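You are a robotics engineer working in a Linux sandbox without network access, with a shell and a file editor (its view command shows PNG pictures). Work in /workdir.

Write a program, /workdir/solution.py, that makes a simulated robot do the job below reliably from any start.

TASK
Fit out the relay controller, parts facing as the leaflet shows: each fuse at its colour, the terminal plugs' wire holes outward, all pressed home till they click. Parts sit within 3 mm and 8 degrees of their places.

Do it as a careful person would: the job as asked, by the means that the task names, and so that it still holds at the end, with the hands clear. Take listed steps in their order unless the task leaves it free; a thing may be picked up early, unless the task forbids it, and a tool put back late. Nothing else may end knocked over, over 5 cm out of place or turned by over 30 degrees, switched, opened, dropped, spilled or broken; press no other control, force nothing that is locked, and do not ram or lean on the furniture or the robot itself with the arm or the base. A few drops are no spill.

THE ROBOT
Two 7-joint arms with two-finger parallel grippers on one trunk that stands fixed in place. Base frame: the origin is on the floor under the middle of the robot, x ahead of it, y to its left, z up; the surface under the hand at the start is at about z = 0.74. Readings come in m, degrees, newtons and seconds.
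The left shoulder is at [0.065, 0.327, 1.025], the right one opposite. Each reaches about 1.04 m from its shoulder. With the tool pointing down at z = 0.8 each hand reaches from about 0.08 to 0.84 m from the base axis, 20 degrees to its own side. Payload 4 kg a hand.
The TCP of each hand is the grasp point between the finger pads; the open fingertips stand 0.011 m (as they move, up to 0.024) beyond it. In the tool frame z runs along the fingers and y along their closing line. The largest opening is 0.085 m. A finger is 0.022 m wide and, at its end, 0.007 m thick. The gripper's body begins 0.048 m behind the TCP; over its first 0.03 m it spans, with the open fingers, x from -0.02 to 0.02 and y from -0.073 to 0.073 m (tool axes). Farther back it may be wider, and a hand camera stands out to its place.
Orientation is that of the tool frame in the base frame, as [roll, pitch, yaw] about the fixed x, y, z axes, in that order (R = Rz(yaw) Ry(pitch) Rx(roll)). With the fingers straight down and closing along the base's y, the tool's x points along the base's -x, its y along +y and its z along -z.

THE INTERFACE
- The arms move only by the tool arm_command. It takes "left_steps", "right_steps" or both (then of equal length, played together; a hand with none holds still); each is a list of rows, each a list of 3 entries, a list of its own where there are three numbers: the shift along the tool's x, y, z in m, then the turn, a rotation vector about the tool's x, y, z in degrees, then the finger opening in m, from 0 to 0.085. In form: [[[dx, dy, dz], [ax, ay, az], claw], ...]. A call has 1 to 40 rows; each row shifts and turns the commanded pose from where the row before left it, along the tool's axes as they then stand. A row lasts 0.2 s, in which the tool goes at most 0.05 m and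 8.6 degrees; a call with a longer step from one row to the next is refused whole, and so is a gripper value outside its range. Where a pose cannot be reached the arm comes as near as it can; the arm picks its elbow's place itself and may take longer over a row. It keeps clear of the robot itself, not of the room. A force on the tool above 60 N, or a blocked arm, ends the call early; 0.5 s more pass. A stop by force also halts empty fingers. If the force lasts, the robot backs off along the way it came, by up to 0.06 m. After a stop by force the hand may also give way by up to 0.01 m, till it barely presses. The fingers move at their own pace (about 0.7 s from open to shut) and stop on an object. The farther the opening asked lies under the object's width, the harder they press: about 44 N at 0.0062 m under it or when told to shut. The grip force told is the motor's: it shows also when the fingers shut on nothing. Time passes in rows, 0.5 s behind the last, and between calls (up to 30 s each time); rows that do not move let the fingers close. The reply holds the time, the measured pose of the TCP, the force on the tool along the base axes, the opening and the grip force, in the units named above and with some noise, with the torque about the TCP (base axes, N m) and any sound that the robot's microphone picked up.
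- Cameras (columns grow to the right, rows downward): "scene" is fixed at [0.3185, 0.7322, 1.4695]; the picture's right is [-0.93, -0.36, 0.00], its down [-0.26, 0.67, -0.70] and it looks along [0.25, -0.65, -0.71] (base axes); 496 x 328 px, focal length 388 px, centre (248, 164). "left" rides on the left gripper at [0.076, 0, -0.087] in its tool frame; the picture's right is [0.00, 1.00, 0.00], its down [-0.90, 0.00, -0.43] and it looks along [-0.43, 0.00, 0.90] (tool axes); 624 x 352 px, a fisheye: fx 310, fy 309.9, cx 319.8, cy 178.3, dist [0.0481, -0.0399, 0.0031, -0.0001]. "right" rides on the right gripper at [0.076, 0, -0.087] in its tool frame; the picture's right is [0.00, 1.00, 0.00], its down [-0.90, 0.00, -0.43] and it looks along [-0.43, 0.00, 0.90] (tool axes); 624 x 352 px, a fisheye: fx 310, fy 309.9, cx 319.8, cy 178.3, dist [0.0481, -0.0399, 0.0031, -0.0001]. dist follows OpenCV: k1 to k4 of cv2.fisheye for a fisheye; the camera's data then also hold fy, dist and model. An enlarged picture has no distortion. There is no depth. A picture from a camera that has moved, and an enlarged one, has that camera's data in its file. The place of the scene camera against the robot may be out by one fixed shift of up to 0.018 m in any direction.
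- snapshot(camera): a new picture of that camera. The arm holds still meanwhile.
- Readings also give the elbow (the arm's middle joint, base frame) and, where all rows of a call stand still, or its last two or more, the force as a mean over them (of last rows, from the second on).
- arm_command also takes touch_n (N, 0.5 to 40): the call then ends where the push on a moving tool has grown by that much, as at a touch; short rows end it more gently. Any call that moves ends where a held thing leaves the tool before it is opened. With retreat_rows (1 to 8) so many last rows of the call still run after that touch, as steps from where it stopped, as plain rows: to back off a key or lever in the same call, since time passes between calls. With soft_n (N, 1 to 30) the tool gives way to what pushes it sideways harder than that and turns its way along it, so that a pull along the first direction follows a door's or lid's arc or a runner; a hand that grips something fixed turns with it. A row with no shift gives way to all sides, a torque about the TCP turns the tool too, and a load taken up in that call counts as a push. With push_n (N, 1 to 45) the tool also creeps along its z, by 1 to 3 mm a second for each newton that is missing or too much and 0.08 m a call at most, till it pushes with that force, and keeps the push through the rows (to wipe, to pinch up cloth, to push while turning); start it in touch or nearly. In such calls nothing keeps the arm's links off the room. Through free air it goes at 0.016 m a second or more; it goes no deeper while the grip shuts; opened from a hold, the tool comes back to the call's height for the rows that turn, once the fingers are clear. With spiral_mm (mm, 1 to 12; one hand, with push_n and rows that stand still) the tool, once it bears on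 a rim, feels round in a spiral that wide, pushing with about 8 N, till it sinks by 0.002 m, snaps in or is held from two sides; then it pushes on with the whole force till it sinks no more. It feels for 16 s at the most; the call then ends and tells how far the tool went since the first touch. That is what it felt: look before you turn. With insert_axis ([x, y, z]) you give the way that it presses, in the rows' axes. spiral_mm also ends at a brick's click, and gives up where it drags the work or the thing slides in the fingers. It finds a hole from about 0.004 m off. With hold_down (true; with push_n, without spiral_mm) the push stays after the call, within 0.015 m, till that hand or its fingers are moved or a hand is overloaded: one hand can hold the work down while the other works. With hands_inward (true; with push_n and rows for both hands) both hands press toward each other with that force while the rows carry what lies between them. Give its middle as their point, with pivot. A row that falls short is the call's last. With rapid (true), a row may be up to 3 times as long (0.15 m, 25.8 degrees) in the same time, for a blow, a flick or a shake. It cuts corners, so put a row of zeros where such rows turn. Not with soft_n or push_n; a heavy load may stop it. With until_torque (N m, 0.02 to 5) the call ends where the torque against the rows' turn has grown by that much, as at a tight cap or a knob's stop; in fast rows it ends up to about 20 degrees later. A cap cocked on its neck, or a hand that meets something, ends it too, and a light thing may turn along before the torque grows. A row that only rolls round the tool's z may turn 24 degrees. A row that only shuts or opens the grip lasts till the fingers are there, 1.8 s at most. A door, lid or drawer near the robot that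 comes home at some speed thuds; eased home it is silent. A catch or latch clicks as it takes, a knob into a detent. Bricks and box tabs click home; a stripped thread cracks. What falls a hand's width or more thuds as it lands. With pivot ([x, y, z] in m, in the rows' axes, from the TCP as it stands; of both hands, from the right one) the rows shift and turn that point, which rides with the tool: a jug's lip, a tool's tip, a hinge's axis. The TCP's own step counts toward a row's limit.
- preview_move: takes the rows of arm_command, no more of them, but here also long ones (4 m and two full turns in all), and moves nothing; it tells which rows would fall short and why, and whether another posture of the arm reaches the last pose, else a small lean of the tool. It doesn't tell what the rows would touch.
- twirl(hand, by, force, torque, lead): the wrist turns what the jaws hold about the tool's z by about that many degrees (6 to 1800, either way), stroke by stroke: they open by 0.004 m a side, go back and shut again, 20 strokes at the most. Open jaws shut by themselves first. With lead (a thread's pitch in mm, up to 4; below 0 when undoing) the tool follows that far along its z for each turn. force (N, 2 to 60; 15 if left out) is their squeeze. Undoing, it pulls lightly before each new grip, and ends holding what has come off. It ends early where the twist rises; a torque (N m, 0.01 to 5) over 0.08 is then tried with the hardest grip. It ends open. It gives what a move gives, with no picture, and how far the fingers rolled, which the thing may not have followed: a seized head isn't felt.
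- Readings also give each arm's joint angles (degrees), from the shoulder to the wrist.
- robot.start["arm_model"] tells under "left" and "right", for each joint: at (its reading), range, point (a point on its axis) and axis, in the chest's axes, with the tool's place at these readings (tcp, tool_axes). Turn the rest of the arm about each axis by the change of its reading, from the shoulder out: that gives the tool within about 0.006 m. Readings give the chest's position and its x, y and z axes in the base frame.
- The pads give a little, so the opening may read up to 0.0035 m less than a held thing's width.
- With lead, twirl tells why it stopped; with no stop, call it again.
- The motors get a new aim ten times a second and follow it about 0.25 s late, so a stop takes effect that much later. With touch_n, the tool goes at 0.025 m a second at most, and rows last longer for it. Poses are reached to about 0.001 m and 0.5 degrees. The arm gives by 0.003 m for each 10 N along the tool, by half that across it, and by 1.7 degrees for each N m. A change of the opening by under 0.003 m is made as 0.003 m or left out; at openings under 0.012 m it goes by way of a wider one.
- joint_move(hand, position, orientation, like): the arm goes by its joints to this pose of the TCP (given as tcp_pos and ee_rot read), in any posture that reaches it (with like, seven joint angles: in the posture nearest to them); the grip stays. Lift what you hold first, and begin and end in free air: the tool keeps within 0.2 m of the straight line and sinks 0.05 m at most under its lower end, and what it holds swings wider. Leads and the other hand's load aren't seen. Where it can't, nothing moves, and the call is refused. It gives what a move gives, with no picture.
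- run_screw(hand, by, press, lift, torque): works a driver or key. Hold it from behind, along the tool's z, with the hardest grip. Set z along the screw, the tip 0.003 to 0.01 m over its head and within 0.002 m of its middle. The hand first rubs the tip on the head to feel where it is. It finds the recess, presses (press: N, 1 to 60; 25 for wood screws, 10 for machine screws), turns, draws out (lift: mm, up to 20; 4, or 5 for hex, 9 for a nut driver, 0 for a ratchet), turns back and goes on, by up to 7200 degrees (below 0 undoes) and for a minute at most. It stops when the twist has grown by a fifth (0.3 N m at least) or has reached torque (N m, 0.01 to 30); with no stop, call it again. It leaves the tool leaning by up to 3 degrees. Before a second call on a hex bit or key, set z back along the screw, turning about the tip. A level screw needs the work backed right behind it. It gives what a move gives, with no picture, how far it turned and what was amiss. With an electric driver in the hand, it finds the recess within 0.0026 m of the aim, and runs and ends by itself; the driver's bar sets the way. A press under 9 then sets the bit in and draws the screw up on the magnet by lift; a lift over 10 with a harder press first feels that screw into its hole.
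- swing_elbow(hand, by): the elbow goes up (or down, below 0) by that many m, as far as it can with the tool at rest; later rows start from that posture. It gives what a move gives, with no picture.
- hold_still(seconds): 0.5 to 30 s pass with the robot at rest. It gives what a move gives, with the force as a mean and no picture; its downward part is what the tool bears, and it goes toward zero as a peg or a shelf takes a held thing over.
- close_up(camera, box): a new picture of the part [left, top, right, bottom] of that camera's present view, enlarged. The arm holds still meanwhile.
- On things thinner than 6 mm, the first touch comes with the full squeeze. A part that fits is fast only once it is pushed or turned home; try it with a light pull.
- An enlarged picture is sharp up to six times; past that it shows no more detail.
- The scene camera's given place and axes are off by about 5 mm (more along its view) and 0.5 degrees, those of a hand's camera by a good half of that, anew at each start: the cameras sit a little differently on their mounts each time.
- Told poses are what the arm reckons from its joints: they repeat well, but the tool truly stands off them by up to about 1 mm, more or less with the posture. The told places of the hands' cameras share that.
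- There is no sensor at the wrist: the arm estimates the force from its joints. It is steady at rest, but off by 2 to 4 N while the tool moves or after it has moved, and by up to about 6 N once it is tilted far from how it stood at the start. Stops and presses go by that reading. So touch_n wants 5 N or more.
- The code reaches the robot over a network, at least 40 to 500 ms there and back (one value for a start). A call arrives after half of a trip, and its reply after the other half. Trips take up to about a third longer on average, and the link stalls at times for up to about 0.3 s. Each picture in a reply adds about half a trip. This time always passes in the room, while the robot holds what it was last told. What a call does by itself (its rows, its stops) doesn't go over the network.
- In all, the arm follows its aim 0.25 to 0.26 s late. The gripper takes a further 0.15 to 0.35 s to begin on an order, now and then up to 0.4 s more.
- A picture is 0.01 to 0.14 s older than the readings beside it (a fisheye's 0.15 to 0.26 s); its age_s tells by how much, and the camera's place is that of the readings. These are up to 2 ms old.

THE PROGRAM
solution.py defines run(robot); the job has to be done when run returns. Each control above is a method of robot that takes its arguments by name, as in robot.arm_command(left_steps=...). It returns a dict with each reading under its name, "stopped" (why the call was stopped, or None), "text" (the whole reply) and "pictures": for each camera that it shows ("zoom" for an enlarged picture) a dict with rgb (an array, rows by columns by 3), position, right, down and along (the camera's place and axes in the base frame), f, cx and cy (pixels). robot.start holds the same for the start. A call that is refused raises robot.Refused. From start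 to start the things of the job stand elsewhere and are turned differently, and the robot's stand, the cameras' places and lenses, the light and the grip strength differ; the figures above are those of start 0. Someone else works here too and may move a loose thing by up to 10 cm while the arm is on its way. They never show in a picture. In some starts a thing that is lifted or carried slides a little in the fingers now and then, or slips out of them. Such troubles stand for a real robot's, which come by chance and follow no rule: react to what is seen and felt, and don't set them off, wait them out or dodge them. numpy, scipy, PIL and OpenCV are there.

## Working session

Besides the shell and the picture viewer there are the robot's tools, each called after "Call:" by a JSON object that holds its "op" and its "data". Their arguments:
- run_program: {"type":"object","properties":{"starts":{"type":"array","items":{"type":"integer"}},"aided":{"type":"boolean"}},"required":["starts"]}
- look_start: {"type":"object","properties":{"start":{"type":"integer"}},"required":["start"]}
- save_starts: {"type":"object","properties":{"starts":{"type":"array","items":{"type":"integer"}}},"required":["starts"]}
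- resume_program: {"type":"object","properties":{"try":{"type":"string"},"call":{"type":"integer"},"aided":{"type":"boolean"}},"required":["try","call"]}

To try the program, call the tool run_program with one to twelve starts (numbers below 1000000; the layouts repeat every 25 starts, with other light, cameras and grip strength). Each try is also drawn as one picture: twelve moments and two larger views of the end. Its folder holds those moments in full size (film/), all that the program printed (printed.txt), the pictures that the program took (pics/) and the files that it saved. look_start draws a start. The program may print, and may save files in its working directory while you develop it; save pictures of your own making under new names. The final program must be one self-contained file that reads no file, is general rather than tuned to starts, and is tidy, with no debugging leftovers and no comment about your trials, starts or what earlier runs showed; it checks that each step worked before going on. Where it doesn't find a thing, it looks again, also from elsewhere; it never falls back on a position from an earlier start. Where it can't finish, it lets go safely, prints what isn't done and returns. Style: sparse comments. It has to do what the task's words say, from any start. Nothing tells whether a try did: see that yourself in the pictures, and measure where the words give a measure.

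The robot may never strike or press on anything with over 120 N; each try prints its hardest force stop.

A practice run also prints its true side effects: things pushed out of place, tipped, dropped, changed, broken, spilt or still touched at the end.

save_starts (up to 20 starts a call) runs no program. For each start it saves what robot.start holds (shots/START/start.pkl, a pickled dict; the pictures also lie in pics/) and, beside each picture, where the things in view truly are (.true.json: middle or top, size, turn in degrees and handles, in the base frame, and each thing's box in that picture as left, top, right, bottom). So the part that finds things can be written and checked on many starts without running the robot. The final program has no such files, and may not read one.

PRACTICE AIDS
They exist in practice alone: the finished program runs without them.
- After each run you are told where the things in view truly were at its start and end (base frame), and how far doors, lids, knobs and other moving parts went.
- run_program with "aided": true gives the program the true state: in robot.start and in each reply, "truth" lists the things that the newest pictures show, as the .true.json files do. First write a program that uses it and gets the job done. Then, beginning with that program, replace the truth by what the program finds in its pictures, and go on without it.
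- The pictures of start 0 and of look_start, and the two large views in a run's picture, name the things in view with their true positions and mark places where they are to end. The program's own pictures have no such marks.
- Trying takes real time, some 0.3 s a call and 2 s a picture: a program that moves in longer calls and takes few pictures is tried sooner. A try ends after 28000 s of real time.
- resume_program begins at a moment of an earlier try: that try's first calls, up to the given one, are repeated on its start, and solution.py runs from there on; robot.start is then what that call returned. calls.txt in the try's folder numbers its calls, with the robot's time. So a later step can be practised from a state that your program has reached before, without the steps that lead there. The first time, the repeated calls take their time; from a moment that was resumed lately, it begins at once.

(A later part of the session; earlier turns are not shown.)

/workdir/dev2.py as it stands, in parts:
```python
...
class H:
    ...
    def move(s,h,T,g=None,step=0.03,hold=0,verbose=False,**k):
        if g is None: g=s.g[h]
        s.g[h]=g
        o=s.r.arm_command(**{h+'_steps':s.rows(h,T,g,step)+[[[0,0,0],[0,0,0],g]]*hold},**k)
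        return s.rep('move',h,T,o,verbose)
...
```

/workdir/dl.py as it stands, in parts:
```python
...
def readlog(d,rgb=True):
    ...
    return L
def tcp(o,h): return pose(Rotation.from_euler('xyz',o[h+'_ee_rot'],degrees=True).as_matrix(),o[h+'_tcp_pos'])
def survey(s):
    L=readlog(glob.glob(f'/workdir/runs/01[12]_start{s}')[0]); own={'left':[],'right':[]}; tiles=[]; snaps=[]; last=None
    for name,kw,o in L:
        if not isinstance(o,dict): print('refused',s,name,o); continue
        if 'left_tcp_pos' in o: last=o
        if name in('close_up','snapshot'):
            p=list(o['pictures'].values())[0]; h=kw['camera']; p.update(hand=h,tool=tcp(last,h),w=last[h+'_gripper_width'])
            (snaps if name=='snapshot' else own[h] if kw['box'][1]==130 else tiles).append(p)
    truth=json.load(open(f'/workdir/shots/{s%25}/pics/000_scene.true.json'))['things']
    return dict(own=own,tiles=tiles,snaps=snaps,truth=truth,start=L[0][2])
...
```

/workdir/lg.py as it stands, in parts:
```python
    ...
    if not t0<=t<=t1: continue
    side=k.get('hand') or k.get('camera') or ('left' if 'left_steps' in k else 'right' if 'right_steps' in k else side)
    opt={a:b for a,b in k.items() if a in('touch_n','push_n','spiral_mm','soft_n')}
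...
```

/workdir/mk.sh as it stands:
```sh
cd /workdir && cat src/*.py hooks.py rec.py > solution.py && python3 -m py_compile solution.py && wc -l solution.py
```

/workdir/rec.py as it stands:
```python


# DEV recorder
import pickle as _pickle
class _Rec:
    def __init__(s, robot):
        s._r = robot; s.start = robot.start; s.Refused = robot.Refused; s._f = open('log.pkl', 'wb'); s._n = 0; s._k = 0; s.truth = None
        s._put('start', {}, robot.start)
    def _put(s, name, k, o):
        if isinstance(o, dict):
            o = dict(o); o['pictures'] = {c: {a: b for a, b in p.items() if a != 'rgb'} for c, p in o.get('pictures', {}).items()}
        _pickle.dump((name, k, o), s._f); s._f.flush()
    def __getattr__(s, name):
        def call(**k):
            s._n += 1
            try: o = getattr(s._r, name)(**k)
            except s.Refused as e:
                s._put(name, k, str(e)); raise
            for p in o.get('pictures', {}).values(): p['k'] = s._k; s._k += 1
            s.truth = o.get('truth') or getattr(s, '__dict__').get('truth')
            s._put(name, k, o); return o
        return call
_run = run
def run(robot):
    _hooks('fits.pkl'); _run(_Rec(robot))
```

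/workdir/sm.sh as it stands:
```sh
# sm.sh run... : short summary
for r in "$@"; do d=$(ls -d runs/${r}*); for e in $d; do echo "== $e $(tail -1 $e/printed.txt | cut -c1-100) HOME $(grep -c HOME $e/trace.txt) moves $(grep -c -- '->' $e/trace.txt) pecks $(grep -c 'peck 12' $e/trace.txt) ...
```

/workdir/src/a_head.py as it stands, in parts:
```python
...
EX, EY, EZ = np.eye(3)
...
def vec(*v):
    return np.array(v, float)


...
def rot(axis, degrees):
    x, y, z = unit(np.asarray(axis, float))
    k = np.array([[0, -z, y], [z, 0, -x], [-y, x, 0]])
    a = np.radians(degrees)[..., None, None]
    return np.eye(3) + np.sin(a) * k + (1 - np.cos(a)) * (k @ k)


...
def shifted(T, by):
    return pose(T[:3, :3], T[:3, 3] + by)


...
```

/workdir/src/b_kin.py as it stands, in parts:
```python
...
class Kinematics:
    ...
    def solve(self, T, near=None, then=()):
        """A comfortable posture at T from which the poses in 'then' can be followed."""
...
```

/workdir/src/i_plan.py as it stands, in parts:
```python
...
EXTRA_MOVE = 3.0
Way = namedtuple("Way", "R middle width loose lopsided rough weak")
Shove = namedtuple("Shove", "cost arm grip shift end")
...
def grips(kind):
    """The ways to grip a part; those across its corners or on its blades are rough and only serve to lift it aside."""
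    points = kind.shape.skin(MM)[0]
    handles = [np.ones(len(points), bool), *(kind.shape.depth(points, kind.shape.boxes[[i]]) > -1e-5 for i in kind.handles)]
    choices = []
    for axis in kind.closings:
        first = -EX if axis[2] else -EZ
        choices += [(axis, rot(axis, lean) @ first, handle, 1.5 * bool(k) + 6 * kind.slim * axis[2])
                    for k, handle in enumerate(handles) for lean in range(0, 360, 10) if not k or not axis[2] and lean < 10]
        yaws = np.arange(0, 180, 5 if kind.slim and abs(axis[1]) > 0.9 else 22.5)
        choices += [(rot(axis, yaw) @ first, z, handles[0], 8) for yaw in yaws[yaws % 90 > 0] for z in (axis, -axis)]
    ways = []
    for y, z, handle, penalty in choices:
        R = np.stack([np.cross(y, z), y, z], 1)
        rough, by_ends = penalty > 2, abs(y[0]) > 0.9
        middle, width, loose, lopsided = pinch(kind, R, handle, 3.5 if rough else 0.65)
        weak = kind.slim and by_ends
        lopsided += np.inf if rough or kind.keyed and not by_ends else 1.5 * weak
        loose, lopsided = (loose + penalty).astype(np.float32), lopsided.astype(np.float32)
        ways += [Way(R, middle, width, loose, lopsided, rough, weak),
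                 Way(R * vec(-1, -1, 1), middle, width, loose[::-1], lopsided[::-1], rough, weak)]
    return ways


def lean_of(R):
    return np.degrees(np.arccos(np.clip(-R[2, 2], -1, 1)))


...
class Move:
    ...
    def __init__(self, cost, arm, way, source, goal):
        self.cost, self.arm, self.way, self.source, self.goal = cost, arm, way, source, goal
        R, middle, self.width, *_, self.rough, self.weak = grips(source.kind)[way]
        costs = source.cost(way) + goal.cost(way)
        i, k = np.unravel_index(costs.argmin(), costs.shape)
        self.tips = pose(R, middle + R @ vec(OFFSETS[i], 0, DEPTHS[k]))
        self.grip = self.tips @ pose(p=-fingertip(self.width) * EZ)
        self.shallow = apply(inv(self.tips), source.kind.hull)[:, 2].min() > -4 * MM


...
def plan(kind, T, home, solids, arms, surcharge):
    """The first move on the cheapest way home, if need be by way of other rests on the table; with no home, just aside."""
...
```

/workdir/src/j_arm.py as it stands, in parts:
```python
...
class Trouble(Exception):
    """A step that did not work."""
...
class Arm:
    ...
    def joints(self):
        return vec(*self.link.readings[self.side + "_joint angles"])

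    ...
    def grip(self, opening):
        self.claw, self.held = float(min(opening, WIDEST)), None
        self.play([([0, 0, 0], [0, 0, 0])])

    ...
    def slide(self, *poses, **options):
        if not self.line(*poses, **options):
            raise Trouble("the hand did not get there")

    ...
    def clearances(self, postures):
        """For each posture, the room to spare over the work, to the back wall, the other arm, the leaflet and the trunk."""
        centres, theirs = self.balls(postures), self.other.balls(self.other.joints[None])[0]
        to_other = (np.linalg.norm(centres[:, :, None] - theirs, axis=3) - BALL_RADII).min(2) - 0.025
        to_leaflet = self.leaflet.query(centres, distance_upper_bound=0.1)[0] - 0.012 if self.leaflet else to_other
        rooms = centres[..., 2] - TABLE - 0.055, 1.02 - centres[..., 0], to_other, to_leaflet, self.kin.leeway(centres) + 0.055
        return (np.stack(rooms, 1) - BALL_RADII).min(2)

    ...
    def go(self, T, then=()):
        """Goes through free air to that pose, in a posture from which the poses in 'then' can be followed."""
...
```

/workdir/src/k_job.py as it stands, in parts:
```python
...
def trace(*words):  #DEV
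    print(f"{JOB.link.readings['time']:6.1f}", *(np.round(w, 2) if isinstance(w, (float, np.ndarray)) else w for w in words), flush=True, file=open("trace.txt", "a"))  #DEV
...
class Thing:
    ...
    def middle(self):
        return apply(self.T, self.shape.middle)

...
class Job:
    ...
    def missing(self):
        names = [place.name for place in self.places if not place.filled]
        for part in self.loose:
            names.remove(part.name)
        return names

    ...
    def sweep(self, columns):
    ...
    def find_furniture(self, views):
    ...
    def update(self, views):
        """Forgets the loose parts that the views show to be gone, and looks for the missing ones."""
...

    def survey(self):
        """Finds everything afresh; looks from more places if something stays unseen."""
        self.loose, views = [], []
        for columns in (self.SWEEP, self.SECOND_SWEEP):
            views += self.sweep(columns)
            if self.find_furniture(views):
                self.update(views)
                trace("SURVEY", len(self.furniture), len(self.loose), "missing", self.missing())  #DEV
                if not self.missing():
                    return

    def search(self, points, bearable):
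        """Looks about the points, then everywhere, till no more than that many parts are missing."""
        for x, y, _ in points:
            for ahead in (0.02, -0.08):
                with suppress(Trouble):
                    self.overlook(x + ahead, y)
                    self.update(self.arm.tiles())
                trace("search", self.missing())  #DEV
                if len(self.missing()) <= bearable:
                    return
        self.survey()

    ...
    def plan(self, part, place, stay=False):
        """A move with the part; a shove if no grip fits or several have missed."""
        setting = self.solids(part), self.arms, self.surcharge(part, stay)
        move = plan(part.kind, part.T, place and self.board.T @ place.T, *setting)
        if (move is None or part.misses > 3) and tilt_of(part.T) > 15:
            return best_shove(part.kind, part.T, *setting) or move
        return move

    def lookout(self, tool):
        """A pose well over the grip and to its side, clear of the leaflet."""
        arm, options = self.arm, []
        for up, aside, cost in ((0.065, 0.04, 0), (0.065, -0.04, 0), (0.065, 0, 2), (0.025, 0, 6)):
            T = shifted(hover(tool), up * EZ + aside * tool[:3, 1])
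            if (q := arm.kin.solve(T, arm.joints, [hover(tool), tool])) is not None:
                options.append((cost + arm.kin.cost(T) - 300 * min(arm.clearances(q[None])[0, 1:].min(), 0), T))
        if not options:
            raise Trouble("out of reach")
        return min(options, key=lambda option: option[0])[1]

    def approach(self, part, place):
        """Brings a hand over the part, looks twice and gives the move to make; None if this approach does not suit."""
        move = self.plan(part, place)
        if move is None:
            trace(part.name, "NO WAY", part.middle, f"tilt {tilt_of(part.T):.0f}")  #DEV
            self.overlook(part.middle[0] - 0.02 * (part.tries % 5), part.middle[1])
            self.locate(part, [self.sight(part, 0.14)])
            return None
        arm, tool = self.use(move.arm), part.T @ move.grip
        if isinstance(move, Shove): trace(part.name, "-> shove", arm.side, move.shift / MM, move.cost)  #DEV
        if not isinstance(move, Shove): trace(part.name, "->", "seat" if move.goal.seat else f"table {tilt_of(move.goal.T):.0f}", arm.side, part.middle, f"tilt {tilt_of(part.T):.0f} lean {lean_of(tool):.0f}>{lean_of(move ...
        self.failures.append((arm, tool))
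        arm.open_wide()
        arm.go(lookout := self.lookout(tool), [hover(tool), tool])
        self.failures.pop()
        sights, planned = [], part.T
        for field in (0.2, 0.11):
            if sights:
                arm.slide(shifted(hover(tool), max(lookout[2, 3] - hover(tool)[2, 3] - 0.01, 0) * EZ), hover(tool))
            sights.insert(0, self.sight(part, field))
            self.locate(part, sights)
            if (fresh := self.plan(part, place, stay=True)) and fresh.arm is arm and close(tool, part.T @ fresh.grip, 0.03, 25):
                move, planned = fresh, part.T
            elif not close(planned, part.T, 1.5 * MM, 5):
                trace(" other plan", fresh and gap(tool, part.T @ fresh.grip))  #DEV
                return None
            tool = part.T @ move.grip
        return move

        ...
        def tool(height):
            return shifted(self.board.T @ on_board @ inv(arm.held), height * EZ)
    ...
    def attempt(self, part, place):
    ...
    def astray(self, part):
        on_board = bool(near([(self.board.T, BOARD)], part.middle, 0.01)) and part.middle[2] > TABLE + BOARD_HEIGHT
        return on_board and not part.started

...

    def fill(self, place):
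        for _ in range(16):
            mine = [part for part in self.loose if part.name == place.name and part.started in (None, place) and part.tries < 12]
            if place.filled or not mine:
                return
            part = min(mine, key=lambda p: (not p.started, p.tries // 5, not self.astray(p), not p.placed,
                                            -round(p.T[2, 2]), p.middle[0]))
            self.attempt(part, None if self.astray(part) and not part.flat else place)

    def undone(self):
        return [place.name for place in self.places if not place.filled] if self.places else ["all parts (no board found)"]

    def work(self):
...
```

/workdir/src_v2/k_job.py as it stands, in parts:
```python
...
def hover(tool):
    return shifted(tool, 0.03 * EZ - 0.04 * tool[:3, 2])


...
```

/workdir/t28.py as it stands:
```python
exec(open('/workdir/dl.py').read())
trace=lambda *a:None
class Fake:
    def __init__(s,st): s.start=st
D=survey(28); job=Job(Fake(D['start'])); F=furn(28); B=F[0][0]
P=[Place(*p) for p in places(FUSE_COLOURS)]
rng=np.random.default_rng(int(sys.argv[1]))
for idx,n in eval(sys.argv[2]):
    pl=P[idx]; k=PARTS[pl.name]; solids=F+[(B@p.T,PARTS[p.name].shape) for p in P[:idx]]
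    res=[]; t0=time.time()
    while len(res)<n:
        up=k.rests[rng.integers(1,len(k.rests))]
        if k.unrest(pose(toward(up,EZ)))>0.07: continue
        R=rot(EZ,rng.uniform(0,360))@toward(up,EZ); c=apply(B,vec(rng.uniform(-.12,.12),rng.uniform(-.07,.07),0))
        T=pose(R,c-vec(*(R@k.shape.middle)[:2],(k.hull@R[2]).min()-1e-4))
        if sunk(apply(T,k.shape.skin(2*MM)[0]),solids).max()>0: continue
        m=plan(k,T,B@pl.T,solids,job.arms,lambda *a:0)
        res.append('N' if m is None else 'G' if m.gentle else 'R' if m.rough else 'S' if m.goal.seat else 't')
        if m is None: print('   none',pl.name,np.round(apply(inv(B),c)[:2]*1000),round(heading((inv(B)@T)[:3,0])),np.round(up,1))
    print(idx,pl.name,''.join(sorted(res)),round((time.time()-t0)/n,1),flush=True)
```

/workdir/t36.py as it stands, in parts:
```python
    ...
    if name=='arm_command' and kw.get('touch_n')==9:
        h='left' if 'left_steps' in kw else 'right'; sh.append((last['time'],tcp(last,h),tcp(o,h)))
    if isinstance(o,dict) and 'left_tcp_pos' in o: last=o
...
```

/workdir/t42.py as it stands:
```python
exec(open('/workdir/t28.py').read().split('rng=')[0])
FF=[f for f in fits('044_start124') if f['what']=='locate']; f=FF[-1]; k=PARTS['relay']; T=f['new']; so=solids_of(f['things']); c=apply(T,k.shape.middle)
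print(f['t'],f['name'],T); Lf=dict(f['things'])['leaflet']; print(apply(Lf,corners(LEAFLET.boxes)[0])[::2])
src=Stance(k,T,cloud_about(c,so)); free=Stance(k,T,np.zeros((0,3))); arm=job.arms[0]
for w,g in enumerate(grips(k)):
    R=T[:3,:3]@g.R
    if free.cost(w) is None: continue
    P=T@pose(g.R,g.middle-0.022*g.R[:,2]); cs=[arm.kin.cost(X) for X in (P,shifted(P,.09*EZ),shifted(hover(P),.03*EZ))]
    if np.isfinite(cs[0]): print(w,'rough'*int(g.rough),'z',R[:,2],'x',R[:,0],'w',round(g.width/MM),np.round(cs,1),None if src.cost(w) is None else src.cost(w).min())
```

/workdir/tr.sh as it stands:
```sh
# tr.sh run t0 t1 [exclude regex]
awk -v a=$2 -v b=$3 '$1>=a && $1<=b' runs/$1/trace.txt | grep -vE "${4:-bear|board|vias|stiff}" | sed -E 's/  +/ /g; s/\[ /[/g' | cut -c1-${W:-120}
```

```bash
cd /workdir && python3 - <<'E'
p='src/i_plan.py'; s=open(p).read()
old='''        choices += [(rot(axis, yaw) @ first, z, handles[0], 8) for yaw in yaws[yaws % 90 > 0] for z in (axis, -axis)]
'''
new='''        for yaw, z in product(yaws[yaws % 90 > 0], (axis, -axis)):
            y, leans = rot(axis, yaw) @ first, (0, -35, 35) if yaw % 7.5 == 0 else (0,)
            choices += [(y, rot(y, lean) @ z, handles[0], 8 + abs(lean) / 2) for lean in leans]
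'''
assert old in s; s=s.replace(old,new)
open(p,'w').write(s)
E
python3 t42.py | tail -22;  cat >> t42.py <<'E'
B=dict(f['things'])['board']; t0=time.time(); m=plan(k,T,B@P0[-1].T,so,job.arms,lambda *a:0); print(time.time()-t0,m.cost,m.rough,m.width,lean_of(T@m.grip))
E
sed -i '1a P0=P' t42.py; python3 t42.py | tail -1
```

```text
2263.2 relay [[ 0.   -1.    0.06  0.91]
 [ 0.    0.06  1.    0.09]
 [-1.    0.    0.    0.75]
 [ 0.    0.    0.    1.  ]]
[[ 0.8   0.04  0.74]
 [ 0.94  0.03  1.  ]
 [ 0.75 -0.37  0.74]
 [ 0.9  -0.39  1.  ]]
76 rough z [ 0.52 -0.25 -0.82] x [ 0.74 -0.36  0.57] w 45 [0. 0. 0.] 13.772037
77 rough z [ 0.52 -0.25 -0.82] x [-0.74  0.36 -0.57] w 45 [0.6 0.8 0.6] 13.772037
88 rough z [ 0.38 -0.43 -0.82] x [ 0.55 -0.61  0.57] w 43 [1.7 2.1 0. ] 14.19546
89 rough z [ 0.38 -0.43 -0.82] x [-0.55  0.61 -0.57] w 43 [1.7 2.1 0. ] 14.19546
134 rough z [ 0.54  0.19 -0.82] x [-0.77 -0.27 -0.57] w 45 [1.9 2.4 0.1] None
135 rough z [ 0.54  0.19 -0.82] x [0.77 0.27 0.57] w 45 [1.9 2.4 0.1] None
311  z [ 0.94 -0.05 -0.34] x [ 0.34 -0.02  0.94] w 40 [0.1 0.1 0.1] None
313  z [ 0.86 -0.05 -0.5 ] x [ 0.5  -0.03  0.87] w 40 [0.1 0.2 0.1] None
315  z [ 0.76 -0.04 -0.64] x [ 0.64 -0.04  0.77] w 40 [0.4 0.5 0.4] None
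316  z [ 0.64 -0.04 -0.77] x [-0.76  0.04 -0.64] w 40 [0.1 0.1 0.1] None
317  z [ 0.64 -0.04 -0.77] x [ 0.76 -0.04  0.64] w 40 [0.1 0.1 0.1] None
318  z [ 0.5  -0.03 -0.87] x [-0.86  0.05 -0.5 ] w 40 [0.6 0.6 0.2] None
319  z [ 0.5  -0.03 -0.87] x [ 0.86 -0.05  0.5 ] w 40 [0.3 0.1 0. ] None
1.7944128513336182 33.728313 True 0.045048935894971116 34.985285631288285
```

```bash
cd /workdir && python3 - <<'E'
p='src/i_plan.py'; s=open(p).read()
s=s.replace('"R middle width loose lopsided rough weak")','"R middle width loose lopsided rough awkward weak")')
s=s.replace('''        ways += [Way(R, middle, width, loose, lopsided, rough, weak),
                 Way(R * vec(-1, -1, 1), middle, width, loose[::-1], lopsided[::-1], rough, weak)]
''','''        way = Way(R, middle, width, loose, lopsided, rough, penalty > 20, weak)
        ways += [way, way._replace(R=R * vec(-1, -1, 1), loose=loose[::-1], lopsided=lopsided[::-1])]
''')
s=s.replace("*_, self.rough, self.weak = grips","*_, self.rough, self.awkward, self.weak = grips")
open(p,'w').write(s)
p='src/k_job.py'; s=open(p).read()
s=s.replace('''a shove if no grip fits or several have missed."""''','''a shove if no good grip fits or several have missed."""''')
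s=s.replace("if (move is None or part.misses > 3) and","if (move is None or move.awkward or part.misses > 3) and")
old=s[s.index("    def survey(self):"):s.index("    def search(")]
new='''    def survey(self, afresh=True):
        """Finds the furniture and the parts; looks from more places if something stays unseen."""
        self.loose, views = [] if afresh else self.loose, []
        for columns in (self.SWEEP, self.SECOND_SWEEP):
            views += self.sweep(columns)
            if self.find_furniture(views):
                self.update(views)
                trace("SURVEY", len(self.furniture), len(self.loose), "missing", self.missing())  #DEV
                if not self.missing():
                    return

'''
s=s.replace(old,new)
old=s[s.index("    def fill(self, place):"):s.index("    def undone")]
new='''    def fill(self, place):
        for count in range(16):
            if not place.filled and count in (5, 10):
                self.survey(afresh=False)
            mine = [part for part in self.loose if part.name == place.name and part.started in (None, place) and part.tries < 12]
            if place.filled or not mine:
                return
            part = min(mine, key=lambda p: (not p.started, p.tries // 5, not self.astray(p), not p.placed,
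                                            -round(p.T[2, 2]), p.middle[0]))
            self.attempt(part, None if self.astray(part) and not part.flat else place)

'''
s=s.replace(old,new)
open(p,'w').write(s)
E
python3 t42.py | tail -1; W=140 bash tr.sh 044_start123 1115 1160 'bear|stiff|peck'; W=140 bash tr.sh 044_start124 790 930 'bear|stiff'| head -50
```

```text
1.8081145286560059 33.728313 True 0.045048935894971116 34.985285631288285
1115.7 held 1.08 [-0.47 -0.02 0.48] -2.78 err [0.2 -0.2 -0.2] tilt 3/0 yaw 90/-90.0
1115.7 board 0.72 [0.2 -0.05 0.04] 752.52 -90.08
1119.0 held 1.17 [0.42 -0.07 -0.51] 0.01 err [0.6 -0.3 -0.1] tilt 0/3 yaw 90/-90.0
1119.0 board 0.68 [-0.07 0.12 0.03] 752.55 -90.02
1128.6 heard snap
1129.8 PUSHED 1 6.9
1133.7 shown 0.6923755 0.4 0.86 err [0.4 -1.3 -0.5] tilt 0/3 yaw 90/-90.0
1133.7 HOME relay
1133.7 relay -> table 0 left [0.69 0.39 0.75] tilt 90 lean 30>60 w 27 cost 7.3 
1143.6 locate 1.38 0.29 1.14 err [-0.4 0.6 0.5] tilt 90/90 yaw 19/80.0
1145.5 TROUBLE Trouble the hand did not get there
1151.9 search []
1151.9 relay -> seat left [0.69 0.39 0.75] tilt 90 lean 40>50 w 27 cost 6.1 
1151.9 TROUBLE Trouble out of reach
1154.2 search []
1154.2 relay -> seat left [0.69 0.39 0.75] tilt 90 lean 40>50 w 27 cost 6.1 
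1154.2 TROUBLE Trouble out of reach
1156.6 search []
1156.6 relay -> shove left [-6. -10.39 0. ] -3.34
 799.2 gripped 5.6 of 5.8 [0.18 -0.29 0.51] [2. 3.2 -0.6] 41.6
 802.2 vias 1
 817.1 held 0.98 [-0.21 0.01 -0.09] -0.0 err [0.9 7.3 1. ] tilt 0/74 yaw 90/94.0
 817.1 board 0.75 [-1.05 -0.82 0.07] 752.52 -90.08
 820.3 held 1.04 [-0.02 0.03 0.06] -0.0 err [0.5 6.9 1.7] tilt 0/74 yaw 90/94.0
 820.3 board 0.75 [0.04 0.07 -0.03] 752.49 -90.06
 825.8 peck 12 [-0.2 -0.41 1.48] 0.1
 830.7 peck 12 [-2.2 -0.22 1.68] 0.1
 835.7 peck 12 [-1.9 0.38 1.68] 0.0
 840.8 peck 12 [-2.1 -0.72 1.68] -0.1
 845.9 peck 12 [-1.7 0.28 1.78] 0.1
 850.8 peck 12 [-1.1 0.89 1.58] 0.1
 855.7 peck 12 [-1.8 -1.62 1.58] 0.1
 860.8 peck 12 [-2.9 0.28 1.48] 0.2
 865.8 peck 12 [-1.7 -1.02 1.58] 0.1
 871.1 peck 12 [-1.91 1.88 1.48] 0.1
 876.1 peck 12 [-0.6 0.09 1.58] 0.1
 881.2 peck 12 [-4.2 -0.92 1.38] 0.1
 886.2 peck 12 [0.2 0.89 1.48] 0.1
 891.3 peck 12 [-0.8 -2.21 1.68] 0.1
 891.3 TROUBLE Trouble the part does not enter its socket
 899.2 down [0.61 -0.01 1.47]
 919.6 search []
 919.6 yellow fuse -> seat left [0.44 -0.1 0.75] tilt 1 lean 1>0 w 6 cost 1.0 
 926.7 locate 1.08 4.13 87.95 err [-0.4 0.9 0.3] tilt 88/88 yaw 90/89.0
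 926.7 other plan (0.023654571659698552, 57.96294117698461)
 926.7 yellow fuse -> seat left [0.44 -0.1 0.75] tilt 88 lean 58>30 w 6 cost 4.0 
```

```bash
cd /workdir && cat > t43.py <<'E'
from dl import *
run,t0,t1=sys.argv[1],float(sys.argv[2]),float(sys.argv[3])
for name,kw,o in readlog('runs/'+run,False):
    if isinstance(o,dict) and 'time' in o and t0<=o['time']<=t1 and 'left_tcp_pos' in o:
        h=kw.get('hand') or ('left' if 'left_steps' in kw else 'right' if 'right_steps' in kw else None)
        if h: print(o['time'],name,h,len(kw.get(h+'_steps',[])),o[h+'_tcp_pos'],o[h+'_joint angles'],o[h+'_force'],str(o.get('stopped'))[:110], o['text'][o['text'].find('short')-60:][:200] if 'short' in o['text'] else '')
E
python3 t43.py 044_start123 1134 1147
```

```text
1135.8 arm_command left 1 [0.6482, 0.0385, 0.8628] [20.1, 56.0, -13.2, 51.7, 9.1, 71.1, 59.7] [1.0, 0.4, 0.6] None 
1142.5 joint_move left 0 [0.651, 0.4226, 0.8987] [-25.1, 59.3, -9.9, 45.1, -17.5, 91.1, -58.6] [0.4, 0.1, 0.2] None 
1145.5 arm_command left 5 [0.6885, 0.4393, 0.8897] [-25.0, 79.5, -12.2, 5.6, -22.8, 114.3, -65.8] [-0.7, 0.6, -2.1] None  as far as the arm can: row 2 (row 2: the arm is stretched; short by 0.006 m and 1.0 degrees)
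right_tcp_pos: [0.2999, -0.47, 1.02]
right_ee_rot: [179.7, -0.1, 179.8]
right_force: [1.1, 0.4, -0.8]
righ
```

```bash
cd /workdir && python3 - <<'E'
p='src/k_job.py'; s=open(p).read()
old=s[s.index("    def lookout(self, tool):"):s.index("    def approach(")]
new='''    def lookout(self, tool):
        """A pose well over the grip and to its side, clear of the leaflet, and the way from there to the grip."""
        arm, options = self.arm, []
        for up, aside, cost in ((0.065, 0.04, 0), (0.065, -0.04, 0), (0.065, 0, 2), (0.025, 0, 6)):
            T = shifted(hover(tool), up * EZ + aside * tool[:3, 1])
            way = [shifted(hover(tool), (up - 0.01) * EZ), hover(tool), tool]
            if (q := arm.kin.solve(T, arm.joints, way)) is not None:
                options.append((cost + arm.kin.cost(T) - 300 * min(arm.clearances(q[None])[0, 1:].min(), 0), T, way))
        if not options:
            raise Trouble("out of reach")
        return min(options, key=lambda option: option[0])[1:]

'''
s=s.replace(old,new)
s=s.replace("        arm.go(lookout := self.lookout(tool), [hover(tool), tool])\n","        arm.go(*self.lookout(tool))\n")
s=s.replace("arm.slide(shifted(hover(tool), max(lookout[2, 3] - hover(tool)[2, 3] - 0.01, 0) * EZ), hover(tool))","arm.slide(shifted(hover(tool), max((arm.pose - hover(tool))[2, 3] - 0.01, 0) * EZ), hover(tool))")
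open(p,'w').write(s)
E
bash mk.sh
```

```text
2240 solution.py
```

Call:
{"op": "run_program", "data": {"starts": [124,134,110,114,119], "aided": true}}

```text
start 124: the program ran to its end; ended at 1932 s after 930 calls; force stops 0; side effects: none; picture: runs/045_start124/film.png
truly, at the start (base frame, m): red fuse middle [0.63, 0.131, 0.754], turned -90.0 degrees; blue fuse middle [0.631, 0.262, 0.742], turned 95.0 degrees; yellow fuse middle [0.63, 0.083, 0.754], turned -90.0 degrees; green fuse middle [0.669, 0.174, 0.742], turned -122.0 degrees; green terminal plug middle [0.594, 0.352, 0.746], turned 89.0 degrees; green terminal plug middle [0.512, 0.176, 0.746], turned -75.0 degrees; green terminal plug middle [0.504, 0.017, 0.746], turned -93.0 degrees; green terminal plug middle [0.574, 0.046, 0.746], turned -76.0 degrees; blue display module middle [0.708, -0.297, 0.749], turned 123.0 degrees; purple control module middle [0.446, -0.255, 0.749], turned 102.0 degrees; red radio module middle [0.535, -0.313, 0.754], turned -123.0 degrees; white knob middle [0.509, -0.369, 0.748], turned -19.0 degrees; orange relay middle [0.721, 0.299, 0.75], turned -15.0 degrees; orange relay middle [0.862, 0.206, 0.75], turned 169.0 degrees; orange relay middle [0.906, 0.102, 0.75], turned 87.0 degrees; orange relay middle [0.82, 0.093, 0.75], turned 28.0 degrees
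truly, at the end (base frame, m): red fuse middle [0.6, -0.022, 0.764], turned -90.0 degrees; blue fuse middle [0.6, -0.063, 0.764], turned 90.0 degrees; yellow fuse middle [0.6, -0.104, 0.764], turned -90.0 degrees; green fuse middle [0.6, -0.145, 0.764], turned 90.0 degrees; green terminal plug middle [0.556, -0.145, 0.766], turned -90.0 degrees; green terminal plug middle [0.556, -0.063, 0.766], turned -90.0 degrees; green terminal plug middle [0.556, -0.022, 0.766], turned -90.0 degrees; green terminal plug middle [0.556, -0.104, 0.766], turned -90.0 degrees; blue display module middle [0.656, -0.206, 0.764], turned -90.0 degrees; purple control module middle [0.608, -0.206, 0.764], turned -90.0 degrees; red radio module middle [0.56, -0.188, 0.769], turned -90.0 degrees; white knob middle [0.56, -0.228, 0.77], turned -62.0 degrees; orange relay middle [0.648, -0.022, 0.775], turned 90.0 degrees; orange relay middle [0.648, -0.104, 0.775], turned 90.0 degrees; orange relay middle [0.648, -0.145, 0.775], turned -90.0 degrees; orange relay middle [0.648, -0.063, 0.775], turned -90.0 degrees
All parts are fitted.

start 134: the program ran to its end; ended at 1451 s after 744 calls; force stops 0; side effects: none; picture: runs/045_start134/film.png
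truly, at the start (base frame, m): red fuse middle [0.551, 0.235, 0.742], turned -164.0 degrees; blue fuse middle [0.495, 0.425, 0.742], turned -57.0 degrees; yellow fuse middle [0.612, 0.189, 0.742], turned 131.0 degrees; green fuse middle [0.613, 0.26, 0.742], turned 117.0 degrees; green terminal plug middle [0.372, 0.317, 0.746], turned -146.0 degrees; green terminal plug middle [0.455, 0.3, 0.746], turned 18.0 degrees; green terminal plug middle [0.448, 0.224, 0.746], turned 17.0 degrees; green terminal plug middle [0.423, 0.066, 0.746], turned -2.0 degrees; blue display module middle [0.465, 0.065, 0.749], turned -72.0 degrees; purple control module middle [0.706, -0.132, 0.749], turned 7.0 degrees; red radio module middle [0.526, -0.231, 0.754], turned 60.0 degrees; white knob middle [0.67, -0.445, 0.748], turned 138.0 degrees; orange relay middle [0.665, 0.327, 0.765], turned -90.0 degrees; orange relay middle [0.771, 0.276, 0.75], turned -135.0 degrees; orange relay middle [0.714, 0.181, 0.75], turned 93.0 degrees; orange relay middle [0.68, 0.004, 0.75], turned 42.0 degrees
truly, at the end (base frame, m): red fuse middle [0.55, 0.078, 0.764], turned -90.0 degrees; blue fuse middle [0.55, 0.037, 0.764], turned 90.0 degrees; yellow fuse middle [0.55, -0.004, 0.764], turned 90.0 degrees; green fuse middle [0.55, -0.045, 0.764], turned -90.0 degrees; green terminal plug middle [0.506, 0.078, 0.766], turned -90.0 degrees; green terminal plug middle [0.506, -0.045, 0.766], turned -90.0 degrees; green terminal plug middle [0.506, -0.004, 0.766], turned -90.0 degrees; green terminal plug middle [0.506, 0.037, 0.766], turned -90.0 degrees; blue display module middle [0.606, -0.106, 0.764], turned -90.0 degrees; purple control module middle [0.558, -0.106, 0.764], turned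 -90.0 degrees; red radio module middle [0.51, -0.088, 0.769], turned -90.0 degrees; white knob middle [0.51, -0.128, 0.77], turned 116.0 degrees; orange relay middle [0.598, 0.078, 0.775], turned -90.0 degrees; orange relay middle [0.598, -0.045, 0.775], turned -90.0 degrees; orange relay middle [0.598, -0.004, 0.775], turned -90.0 degrees; orange relay middle [0.598, 0.037, 0.775], turned -90.0 degrees
All parts are fitted.

start 110: the program ran to its end; ended at 2768 s after 1232 calls; force stops 0; side effects: none; picture: runs/045_start110/film.png
truly, at the start (base frame, m): red fuse middle [0.628, 0.152, 0.742], turned -142.0 degrees; blue fuse middle [0.58, 0.277, 0.754], turned -90.0 degrees; yellow fuse middle [0.438, 0.026, 0.742], turned 167.0 degrees; green fuse middle [0.58, 0.229, 0.754], turned -90.0 degrees; green terminal plug middle [0.617, 0.343, 0.746], turned -149.0 degrees; green terminal plug middle [0.444, 0.287, 0.746], turned -26.0 degrees; green terminal plug middle [0.383, 0.077, 0.746], turned -85.0 degrees; green terminal plug middle [0.454, 0.098, 0.746], turned 149.0 degrees; blue display module middle [0.431, -0.342, 0.749], turned 129.0 degrees; purple control module middle [0.641, -0.02, 0.754], turned -168.0 degrees; red radio module middle [0.635, -0.45, 0.754], turned 76.0 degrees; white knob middle [0.418, -0.113, 0.748], turned 139.0 degrees; orange relay middle [0.777, 0.308, 0.75], turned 113.0 degrees; orange relay middle [0.665, 0.229, 0.765], turned -90.0 degrees; orange relay middle [0.77, 0.176, 0.75], turned 4.0 degrees; orange relay middle [0.713, 0.132, 0.75], turned -108.0 degrees
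truly, at the end (base frame, m): red fuse middle [0.55, 0.028, 0.764], turned -90.0 degrees; blue fuse middle [0.55, -0.013, 0.764], turned -90.0 degrees; yellow fuse middle [0.55, -0.054, 0.764], turned 90.0 degrees; green fuse middle [0.55, -0.095, 0.764], turned -90.0 degrees; green terminal plug middle [0.506, -0.095, 0.766], turned -90.0 degrees; green terminal plug middle [0.506, -0.013, 0.766], turned -90.0 degrees; green terminal plug middle [0.506, 0.028, 0.766], turned -90.0 degrees; green terminal plug middle [0.506, -0.054, 0.766], turned -89.0 degrees; blue display module middle [0.606, -0.156, 0.764], turned -90.0 degrees; purple control module middle [0.641, -0.02, 0.754], turned -167.0 degrees; red radio module middle [0.51, -0.138, 0.769], turned -90.0 degrees; white knob middle [0.51, -0.178, 0.77], turned -165.0 degrees; orange relay middle [0.598, -0.095, 0.775], turned 90.0 degrees; orange relay middle [0.598, 0.028, 0.775], turned -90.0 degrees; orange relay middle [0.598, -0.054, 0.775], turned 90.0 degrees; orange relay middle [0.598, -0.013, 0.775], turned 90.0 degrees
Not fitted: control module

start 114: the program ran to its end; ended at 4039 s after 1540 calls; force stops 0; side effects: none; picture: runs/045_start114/film.png
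truly, at the start (base frame, m): red fuse middle [0.547, 0.293, 0.742], turned -110.0 degrees; blue fuse middle [0.63, 0.327, 0.754], turned -90.0 degrees; yellow fuse middle [0.674, 0.205, 0.742], turned -61.0 degrees; green fuse middle [0.664, 0.313, 0.742], turned 58.0 degrees; green terminal plug middle [0.668, 0.393, 0.746], turned 159.0 degrees; green terminal plug middle [0.47, 0.256, 0.756], turned -99.0 degrees; green terminal plug middle [0.559, 0.238, 0.746], turned -18.0 degrees; green terminal plug middle [0.575, 0.19, 0.746], turned 167.0 degrees; blue display module middle [0.46, -0.152, 0.749], turned 24.0 degrees; purple control module middle [0.803, -0.332, 0.749], turned 40.0 degrees; red radio module middle [0.619, -0.055, 0.759], turned -88.0 degrees; white knob middle [0.713, -0.187, 0.748], turned -87.0 degrees; orange relay middle [0.752, 0.41, 0.75], turned -10.0 degrees; orange relay middle [0.797, 0.319, 0.75], turned -20.0 degrees; orange relay middle [0.763, 0.241, 0.75], turned -130.0 degrees; orange relay middle [0.763, 0.107, 0.75], turned -24.0 degrees
truly, at the end (base frame, m): red fuse middle [0.6, 0.078, 0.764], turned 90.0 degrees; blue fuse middle [0.6, 0.037, 0.764], turned -90.0 degrees; yellow fuse middle [0.6, -0.004, 0.764], turned 90.0 degrees; green fuse middle [0.6, -0.045, 0.764], turned 90.0 degrees; green terminal plug middle [0.556, -0.045, 0.766], turned -90.0 degrees; green terminal plug middle [0.556, 0.078, 0.766], turned -90.0 degrees; green terminal plug middle [0.555, 0.037, 0.766], turned -90.0 degrees; green terminal plug middle [0.556, -0.004, 0.766], turned -90.0 degrees; blue display module middle [0.656, -0.106, 0.764], turned -90.0 degrees; purple control module middle [0.608, -0.106, 0.764], turned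 -91.0 degrees; red radio module middle [0.619, -0.055, 0.759], turned -90.0 degrees; white knob middle [0.56, -0.128, 0.77], turned 85.0 degrees; orange relay middle [0.648, 0.078, 0.775], turned 90.0 degrees; orange relay middle [0.648, -0.045, 0.775], turned 90.0 degrees; orange relay middle [0.648, -0.004, 0.775], turned -90.0 degrees; orange relay middle [0.648, 0.036, 0.775], turned -90.0 degrees
Not fitted: radio module

start 119: the program ran to its end; ended at 10177 s after 5128 calls; force stops 0; side effects: none; picture: runs/045_start119/film.png
truly, at the start (base frame, m): red fuse middle [0.508, 0.191, 0.742], turned -87.0 degrees; blue fuse middle [0.662, 0.418, 0.742], turned -169.0 degrees; yellow fuse middle [0.683, 0.168, 0.742], turned -173.0 degrees; green fuse middle [0.702, 0.315, 0.742], turned -117.0 degrees; green terminal plug middle [0.564, 0.367, 0.746], turned 96.0 degrees; green terminal plug middle [0.409, 0.208, 0.746], turned -69.0 degrees; green terminal plug middle [0.484, 0.24, 0.746], turned 157.0 degrees; green terminal plug middle [0.473, 0.044, 0.746], turned 176.0 degrees; blue display module middle [0.453, -0.349, 0.749], turned -130.0 degrees; purple control module middle [0.663, -0.429, 0.749], turned -116.0 degrees; red radio module middle [0.639, -0.082, 0.759], turned -115.0 degrees; white knob middle [0.73, -0.104, 0.748], turned -129.0 degrees; orange relay middle [0.884, 0.299, 0.75], turned 107.0 degrees; orange relay middle [0.76, 0.218, 0.765], turned -81.0 degrees; orange relay middle [0.768, 0.171, 0.765], turned -81.0 degrees; orange relay middle [0.731, 0.043, 0.75], turned 4.0 degrees
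truly, at the end (base frame, m): red fuse middle [0.6, 0.078, 0.764], turned 90.0 degrees; blue fuse middle [0.6, 0.037, 0.764], turned 90.0 degrees; yellow fuse middle [0.6, -0.004, 0.764], turned 90.0 degrees; green fuse middle [0.6, -0.045, 0.764], turned 90.0 degrees; green terminal plug middle [0.556, -0.045, 0.766], turned -91.0 degrees; green terminal plug middle [0.556, 0.078, 0.766], turned -91.0 degrees; green terminal plug middle [0.556, -0.004, 0.766], turned -90.0 degrees; green terminal plug middle [0.556, 0.037, 0.766], turned -90.0 degrees; blue display module middle [0.44, 0.02, 0.749], turned -90.0 degrees; purple control module middle [0.608, -0.106, 0.764], turned -91.0 degrees; red radio module middle [0.639, -0.081, 0.759], turned -115.0 degrees; white knob middle [0.56, -0.128, 0.77], turned -134.0 degrees; orange relay middle [0.648, -0.045, 0.775], turned -90.0 degrees; orange relay middle [0.648, 0.078, 0.775], turned -90.0 degrees; orange relay middle [0.648, 0.037, 0.775], turned -90.0 degrees; orange relay middle [0.648, -0.004, 0.775], turned 90.0 degrees
Not fitted: display module, radio module
```

```bash
cd /workdir; bash sm.sh 045 | grep -v REFUSED | awk '/^==/{delete s; print; next} {k=$2$3$4$5$6$7$8$9; if (s[k]++<2) print}' | cut -c1-110; for r in 110 114 119; do grep TROUBLE runs/045_start$r/trace.txt | cut -c8- | sort | uniq -c; done
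```

```text
== runs/045_start110 Not fitted: control module HOME 15 moves 53 pecks 16 end 2761.3 
 125.0 TROUBLE Trouble the fingers did not close on the control module
 146.7  other plan (0.00782070578974307, 176.86123397507987)
 174.7  other plan (0.006901111827821598, 171.13921854941609)
 217.5 TROUBLE Trouble the fingers did not close on the control module
 429.5  started 3.34 1.14
1019.1 TROUBLE Trouble the control module does not come away
1536.1 SURVEY 6 1 missing []
1632.5 TROUBLE Trouble the control module does not come away
1759.0 TROUBLE Trouble the control module is not where it was
1822.7 SURVEY 6 1 missing []
1968.2  other plan (0.014364384286529013, 88.8023847113613)
1992.3  other plan (0.015641740076966358, 86.3450328324172)
2016.6 TROUBLE Trouble the control module is not where it was
2109.8  other plan (0.01876198795092741, 92.02606111827016)
2130.7  other plan (0.014664416941594786, 95.76460762894605)
2138.2  other plan (0.014962162412706042, 95.52173072924789)
2149.9  other plan (0.031548610871814924, 133.14027240077425)
2149.9 control module -> shove right [ -3.11 -11.59   0.  ] -3.04
2184.1  other plan (0.033866718085425726, 132.57544935884857)
2204.5  other plan (0.0157298746138446, 93.15706816920432)
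2328.5  other plan (0.017652279391680462, 85.8478673734966)
2395.0  other plan (0.006755592681720005, 179.5183056425904)
2428.3 TROUBLE Trouble the hand did not get there
2503.1 TROUBLE Trouble out of reach
2510.4 control module -> shove left [ 3.11 11.59  0.  ] -3.24
2525.4  other plan (0.0513668963792205, 46.477213035178266)
2564.0  other plan (0.0469019332970265, 60.83590675802727)
2564.0 control module -> shove left [ 3.11 11.59  0.  ] -1.34
2613.3  other plan (0.0443024534771507, 131.52857641285456)
== runs/045_start114 Not fitted: radio module HOME 15 moves 58 pecks 16 end 4032.3 
 136.5 TROUBLE Trouble the fingers did not close on the radio module
 194.9 TROUBLE Trouble the fingers did not close on the radio module
 518.7  started 3.4 1.69
1251.7  other plan (0.0069371638530589825, 179.3556404448488)
1483.0 SURVEY 6 6 missing []
2263.5 SURVEY 6 1 missing []
2620.9 SURVEY 6 1 missing []
2867.4  other plan (0.045302316131411884, 133.16633813042267)
2867.4 radio module -> shove left [  6.   -10.39   0.  ] -1.24
2910.9  other plan (0.04439285998381807, 132.80494082060412)
3430.2  other plan (0.04546443762223276, 133.18068282066724)
3430.2 radio module -> shove left [  6.   -10.39   0.  ] -1.24
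3466.9  other plan (0.04446746726092632, 132.86127220677454)
== runs/045_start119 Not fitted: display module, radio module HOME 14 moves 130 pecks 447 end 10170.3
  89.1 TROUBLE Trouble the radio module is not where it was
 139.6 TROUBLE Trouble the radio module is not where it was
 293.5 TROUBLE Slipped the part left the fingers
 746.4 TROUBLE Slipped the part left the fingers
1186.3 TROUBLE Trouble the part does not enter its socket
1263.1 TROUBLE Trouble the part does not enter its socket
1778.4 SURVEY 6 8 missing []
2529.0 SURVEY 6 8 missing []
2815.5  started 0.57 21.58
2815.5 TROUBLE Trouble the display module does not stand in its socket
2967.7  started -5.8 0.71
2990.0 TROUBLE Trouble the fingers did not close on the display module
3008.1 gone display module [ 0.66 -0.11  0.77] -0.31466347
3143.7  other plan (0.011780213298162557, 109.17480849903745)
3285.8  started -2.3 2.47
3300.2 TROUBLE Trouble the control module does not stand in its socket
3312.1 gone control module [ 0.61 -0.11  0.77] -0.77090377
3489.4  started -3.91 1.81
3504.9 TROUBLE Trouble the control module does not stand in its socket
3516.8 gone control module [ 0.61 -0.11  0.77] -0.78872687
3574.3 TROUBLE Trouble the arm was held up
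3685.9 TROUBLE Trouble the fingers did not close on the radio module
3912.9  other plan (0.01491641651689375, 94.464172597618)
3988.5 SURVEY 6 7 missing []
4258.6 SURVEY 6 7 missing []
4273.0  other plan (0.006742406249884681, 20.103400066999953)
4334.1  other plan (0.033783970345232894, 59.71760331955892)
4334.1 radio module -> shove left [  3.11 -11.59   0.  ] -3.17
4389.9  shoved [  6.14 -10.59  -0.03] [  6.   -10.39   0.  ] [-0.2 -1.4  0.8]
4705.1 TROUBLE Trouble the arm was held up
4899.8 SURVEY 6 2 missing []
4899.8 radio module -> shove right [ 8.49 -8.49  0.  ] -3.33
4917.0  other plan (0.03145215991994666, 147.2359584686364)
4963.2 TROUBLE Trouble out of reach
5013.9  shoved [28.39 -7.17  0.23] [28.98 -7.76  0.  ] [-1.4  0.5  0.6]
5310.8  started 5.62 9.9
5319.8 TROUBLE Trouble the display module does not stand in its socket
5325.8 gone display module [ 0.66 -0.11  0.77] -0.41599908
5436.7 SURVEY 6 2 missing []
5769.5  started 5.67 1.18
5793.4 gone display module [ 0.66 -0.11  0.77] -0.43651265
6472.6  started 5.56 9.51
6476.8 radio module -> shove right [-12.  -0.   0.] 4.21
6497.8 gone display module [ 0.66 -0.11  0.77] -0.7113865
6810.4  other plan (0.014131768725054651, 88.89089029187828)
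6924.6  other plan (0.01864725592833218, 94.54226264402259)
7183.0  other plan (0.019595718651534585, 92.81421727484714)
7207.9  other plan (0.019856850930175446, 92.38248864015321)
7231.4  other plan (0.02081251792149061, 92.95059165581594)
7294.0 SURVEY 6 1 missing ['radio module']
7450.2  other plan (0.012222477683875677, 92.43354670699527)
7540.9  other plan (0.009876845486181712, 94.62093989030127)
9477.8  other plan (0.0066525897871561775, 26.214192204346027)
9497.1 TROUBLE Trouble out of reach
== runs/045_start124 All parts are fitted. HOME 16 moves 31 pecks 16 end 1917.9 
 125.7 blue fuse -> shove left [-12.  -0.   0.] -0.73
 159.0  shoved [-11.64   3.3    0.08] [-11.59   3.11   0.  ] [-1.2  0.1 -2.1]
 201.5 TROUBLE Trouble the fingers did not close on the blue fuse
 232.2  other plan (0.010609673694822365, 171.4344978957456)
 269.8  other plan (0.015802233399992937, 79.91800322342387)
 275.6 blue fuse -> shove left [-11.59  -3.11   0.  ] -3.33
 327.1  shoved [-11.69  -3.15   0.18] [-11.59  -3.11   0.  ] [-0.7  0.4  0.6]
 394.9 SURVEY 6 15 missing []
 452.9 TROUBLE Trouble the blue fuse does not come away
 514.0 TROUBLE Trouble the fingers did not close on the blue fuse
 534.3 gone yellow fuse [0.63 0.08 0.75] -0.424665
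 544.5  other plan (0.008966074901569757, 166.5257173340855)
 697.3  started 2.35 1.74
1788.1 SURVEY 6 1 missing []
== runs/045_start134 All parts are fitted. HOME 16 moves 24 pecks 19 end 1445.7 
 102.3 red fuse -> shove left [  3.11 -11.59   0.  ] -1.06
 145.8  shoved [  3.1  -11.47  -0.32] [  3.11 -11.59   0.  ] [-0.8 -0.1  1.6]
 183.3 TROUBLE Trouble the fingers did not close on the red fuse
 196.5 gone red fuse [0.55 0.23 0.74] -0.79907686
 196.5 red fuse -> shove left [  0. -60.   0.] -3.0
 228.9  shoved [-5.200e-01 -5.365e+01 -1.000e-02] [  0. -54.   0.] [-0.5 -1.4  1.2]
      1 TROUBLE Trouble out of reach
      3 TROUBLE Trouble the control module does not come away
      3 TROUBLE Trouble the control module is not where it was
     11 TROUBLE Trouble the fingers did not close on the control module
      1 TROUBLE Trouble the hand did not get there
     31 TROUBLE Trouble the fingers did not close on the radio module
      2  TROUBLE Trouble the fingers did not close on the radio module
      2  TROUBLE Trouble the radio module is not where it was
      6 TROUBLE Slipped the part left the fingers
      3 TROUBLE Trouble out of reach
      2 TROUBLE Trouble the arm was held up
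      2 TROUBLE Trouble the control module does not stand in its socket
      3 TROUBLE Trouble the display module does not stand in its socket
      1 TROUBLE Trouble the fingers did not close on the display module
     21 TROUBLE Trouble the fingers did not close on the radio module
     32 TROUBLE Trouble the part does not enter its socket
     15 TROUBLE Trouble the radio module is not where it was
```

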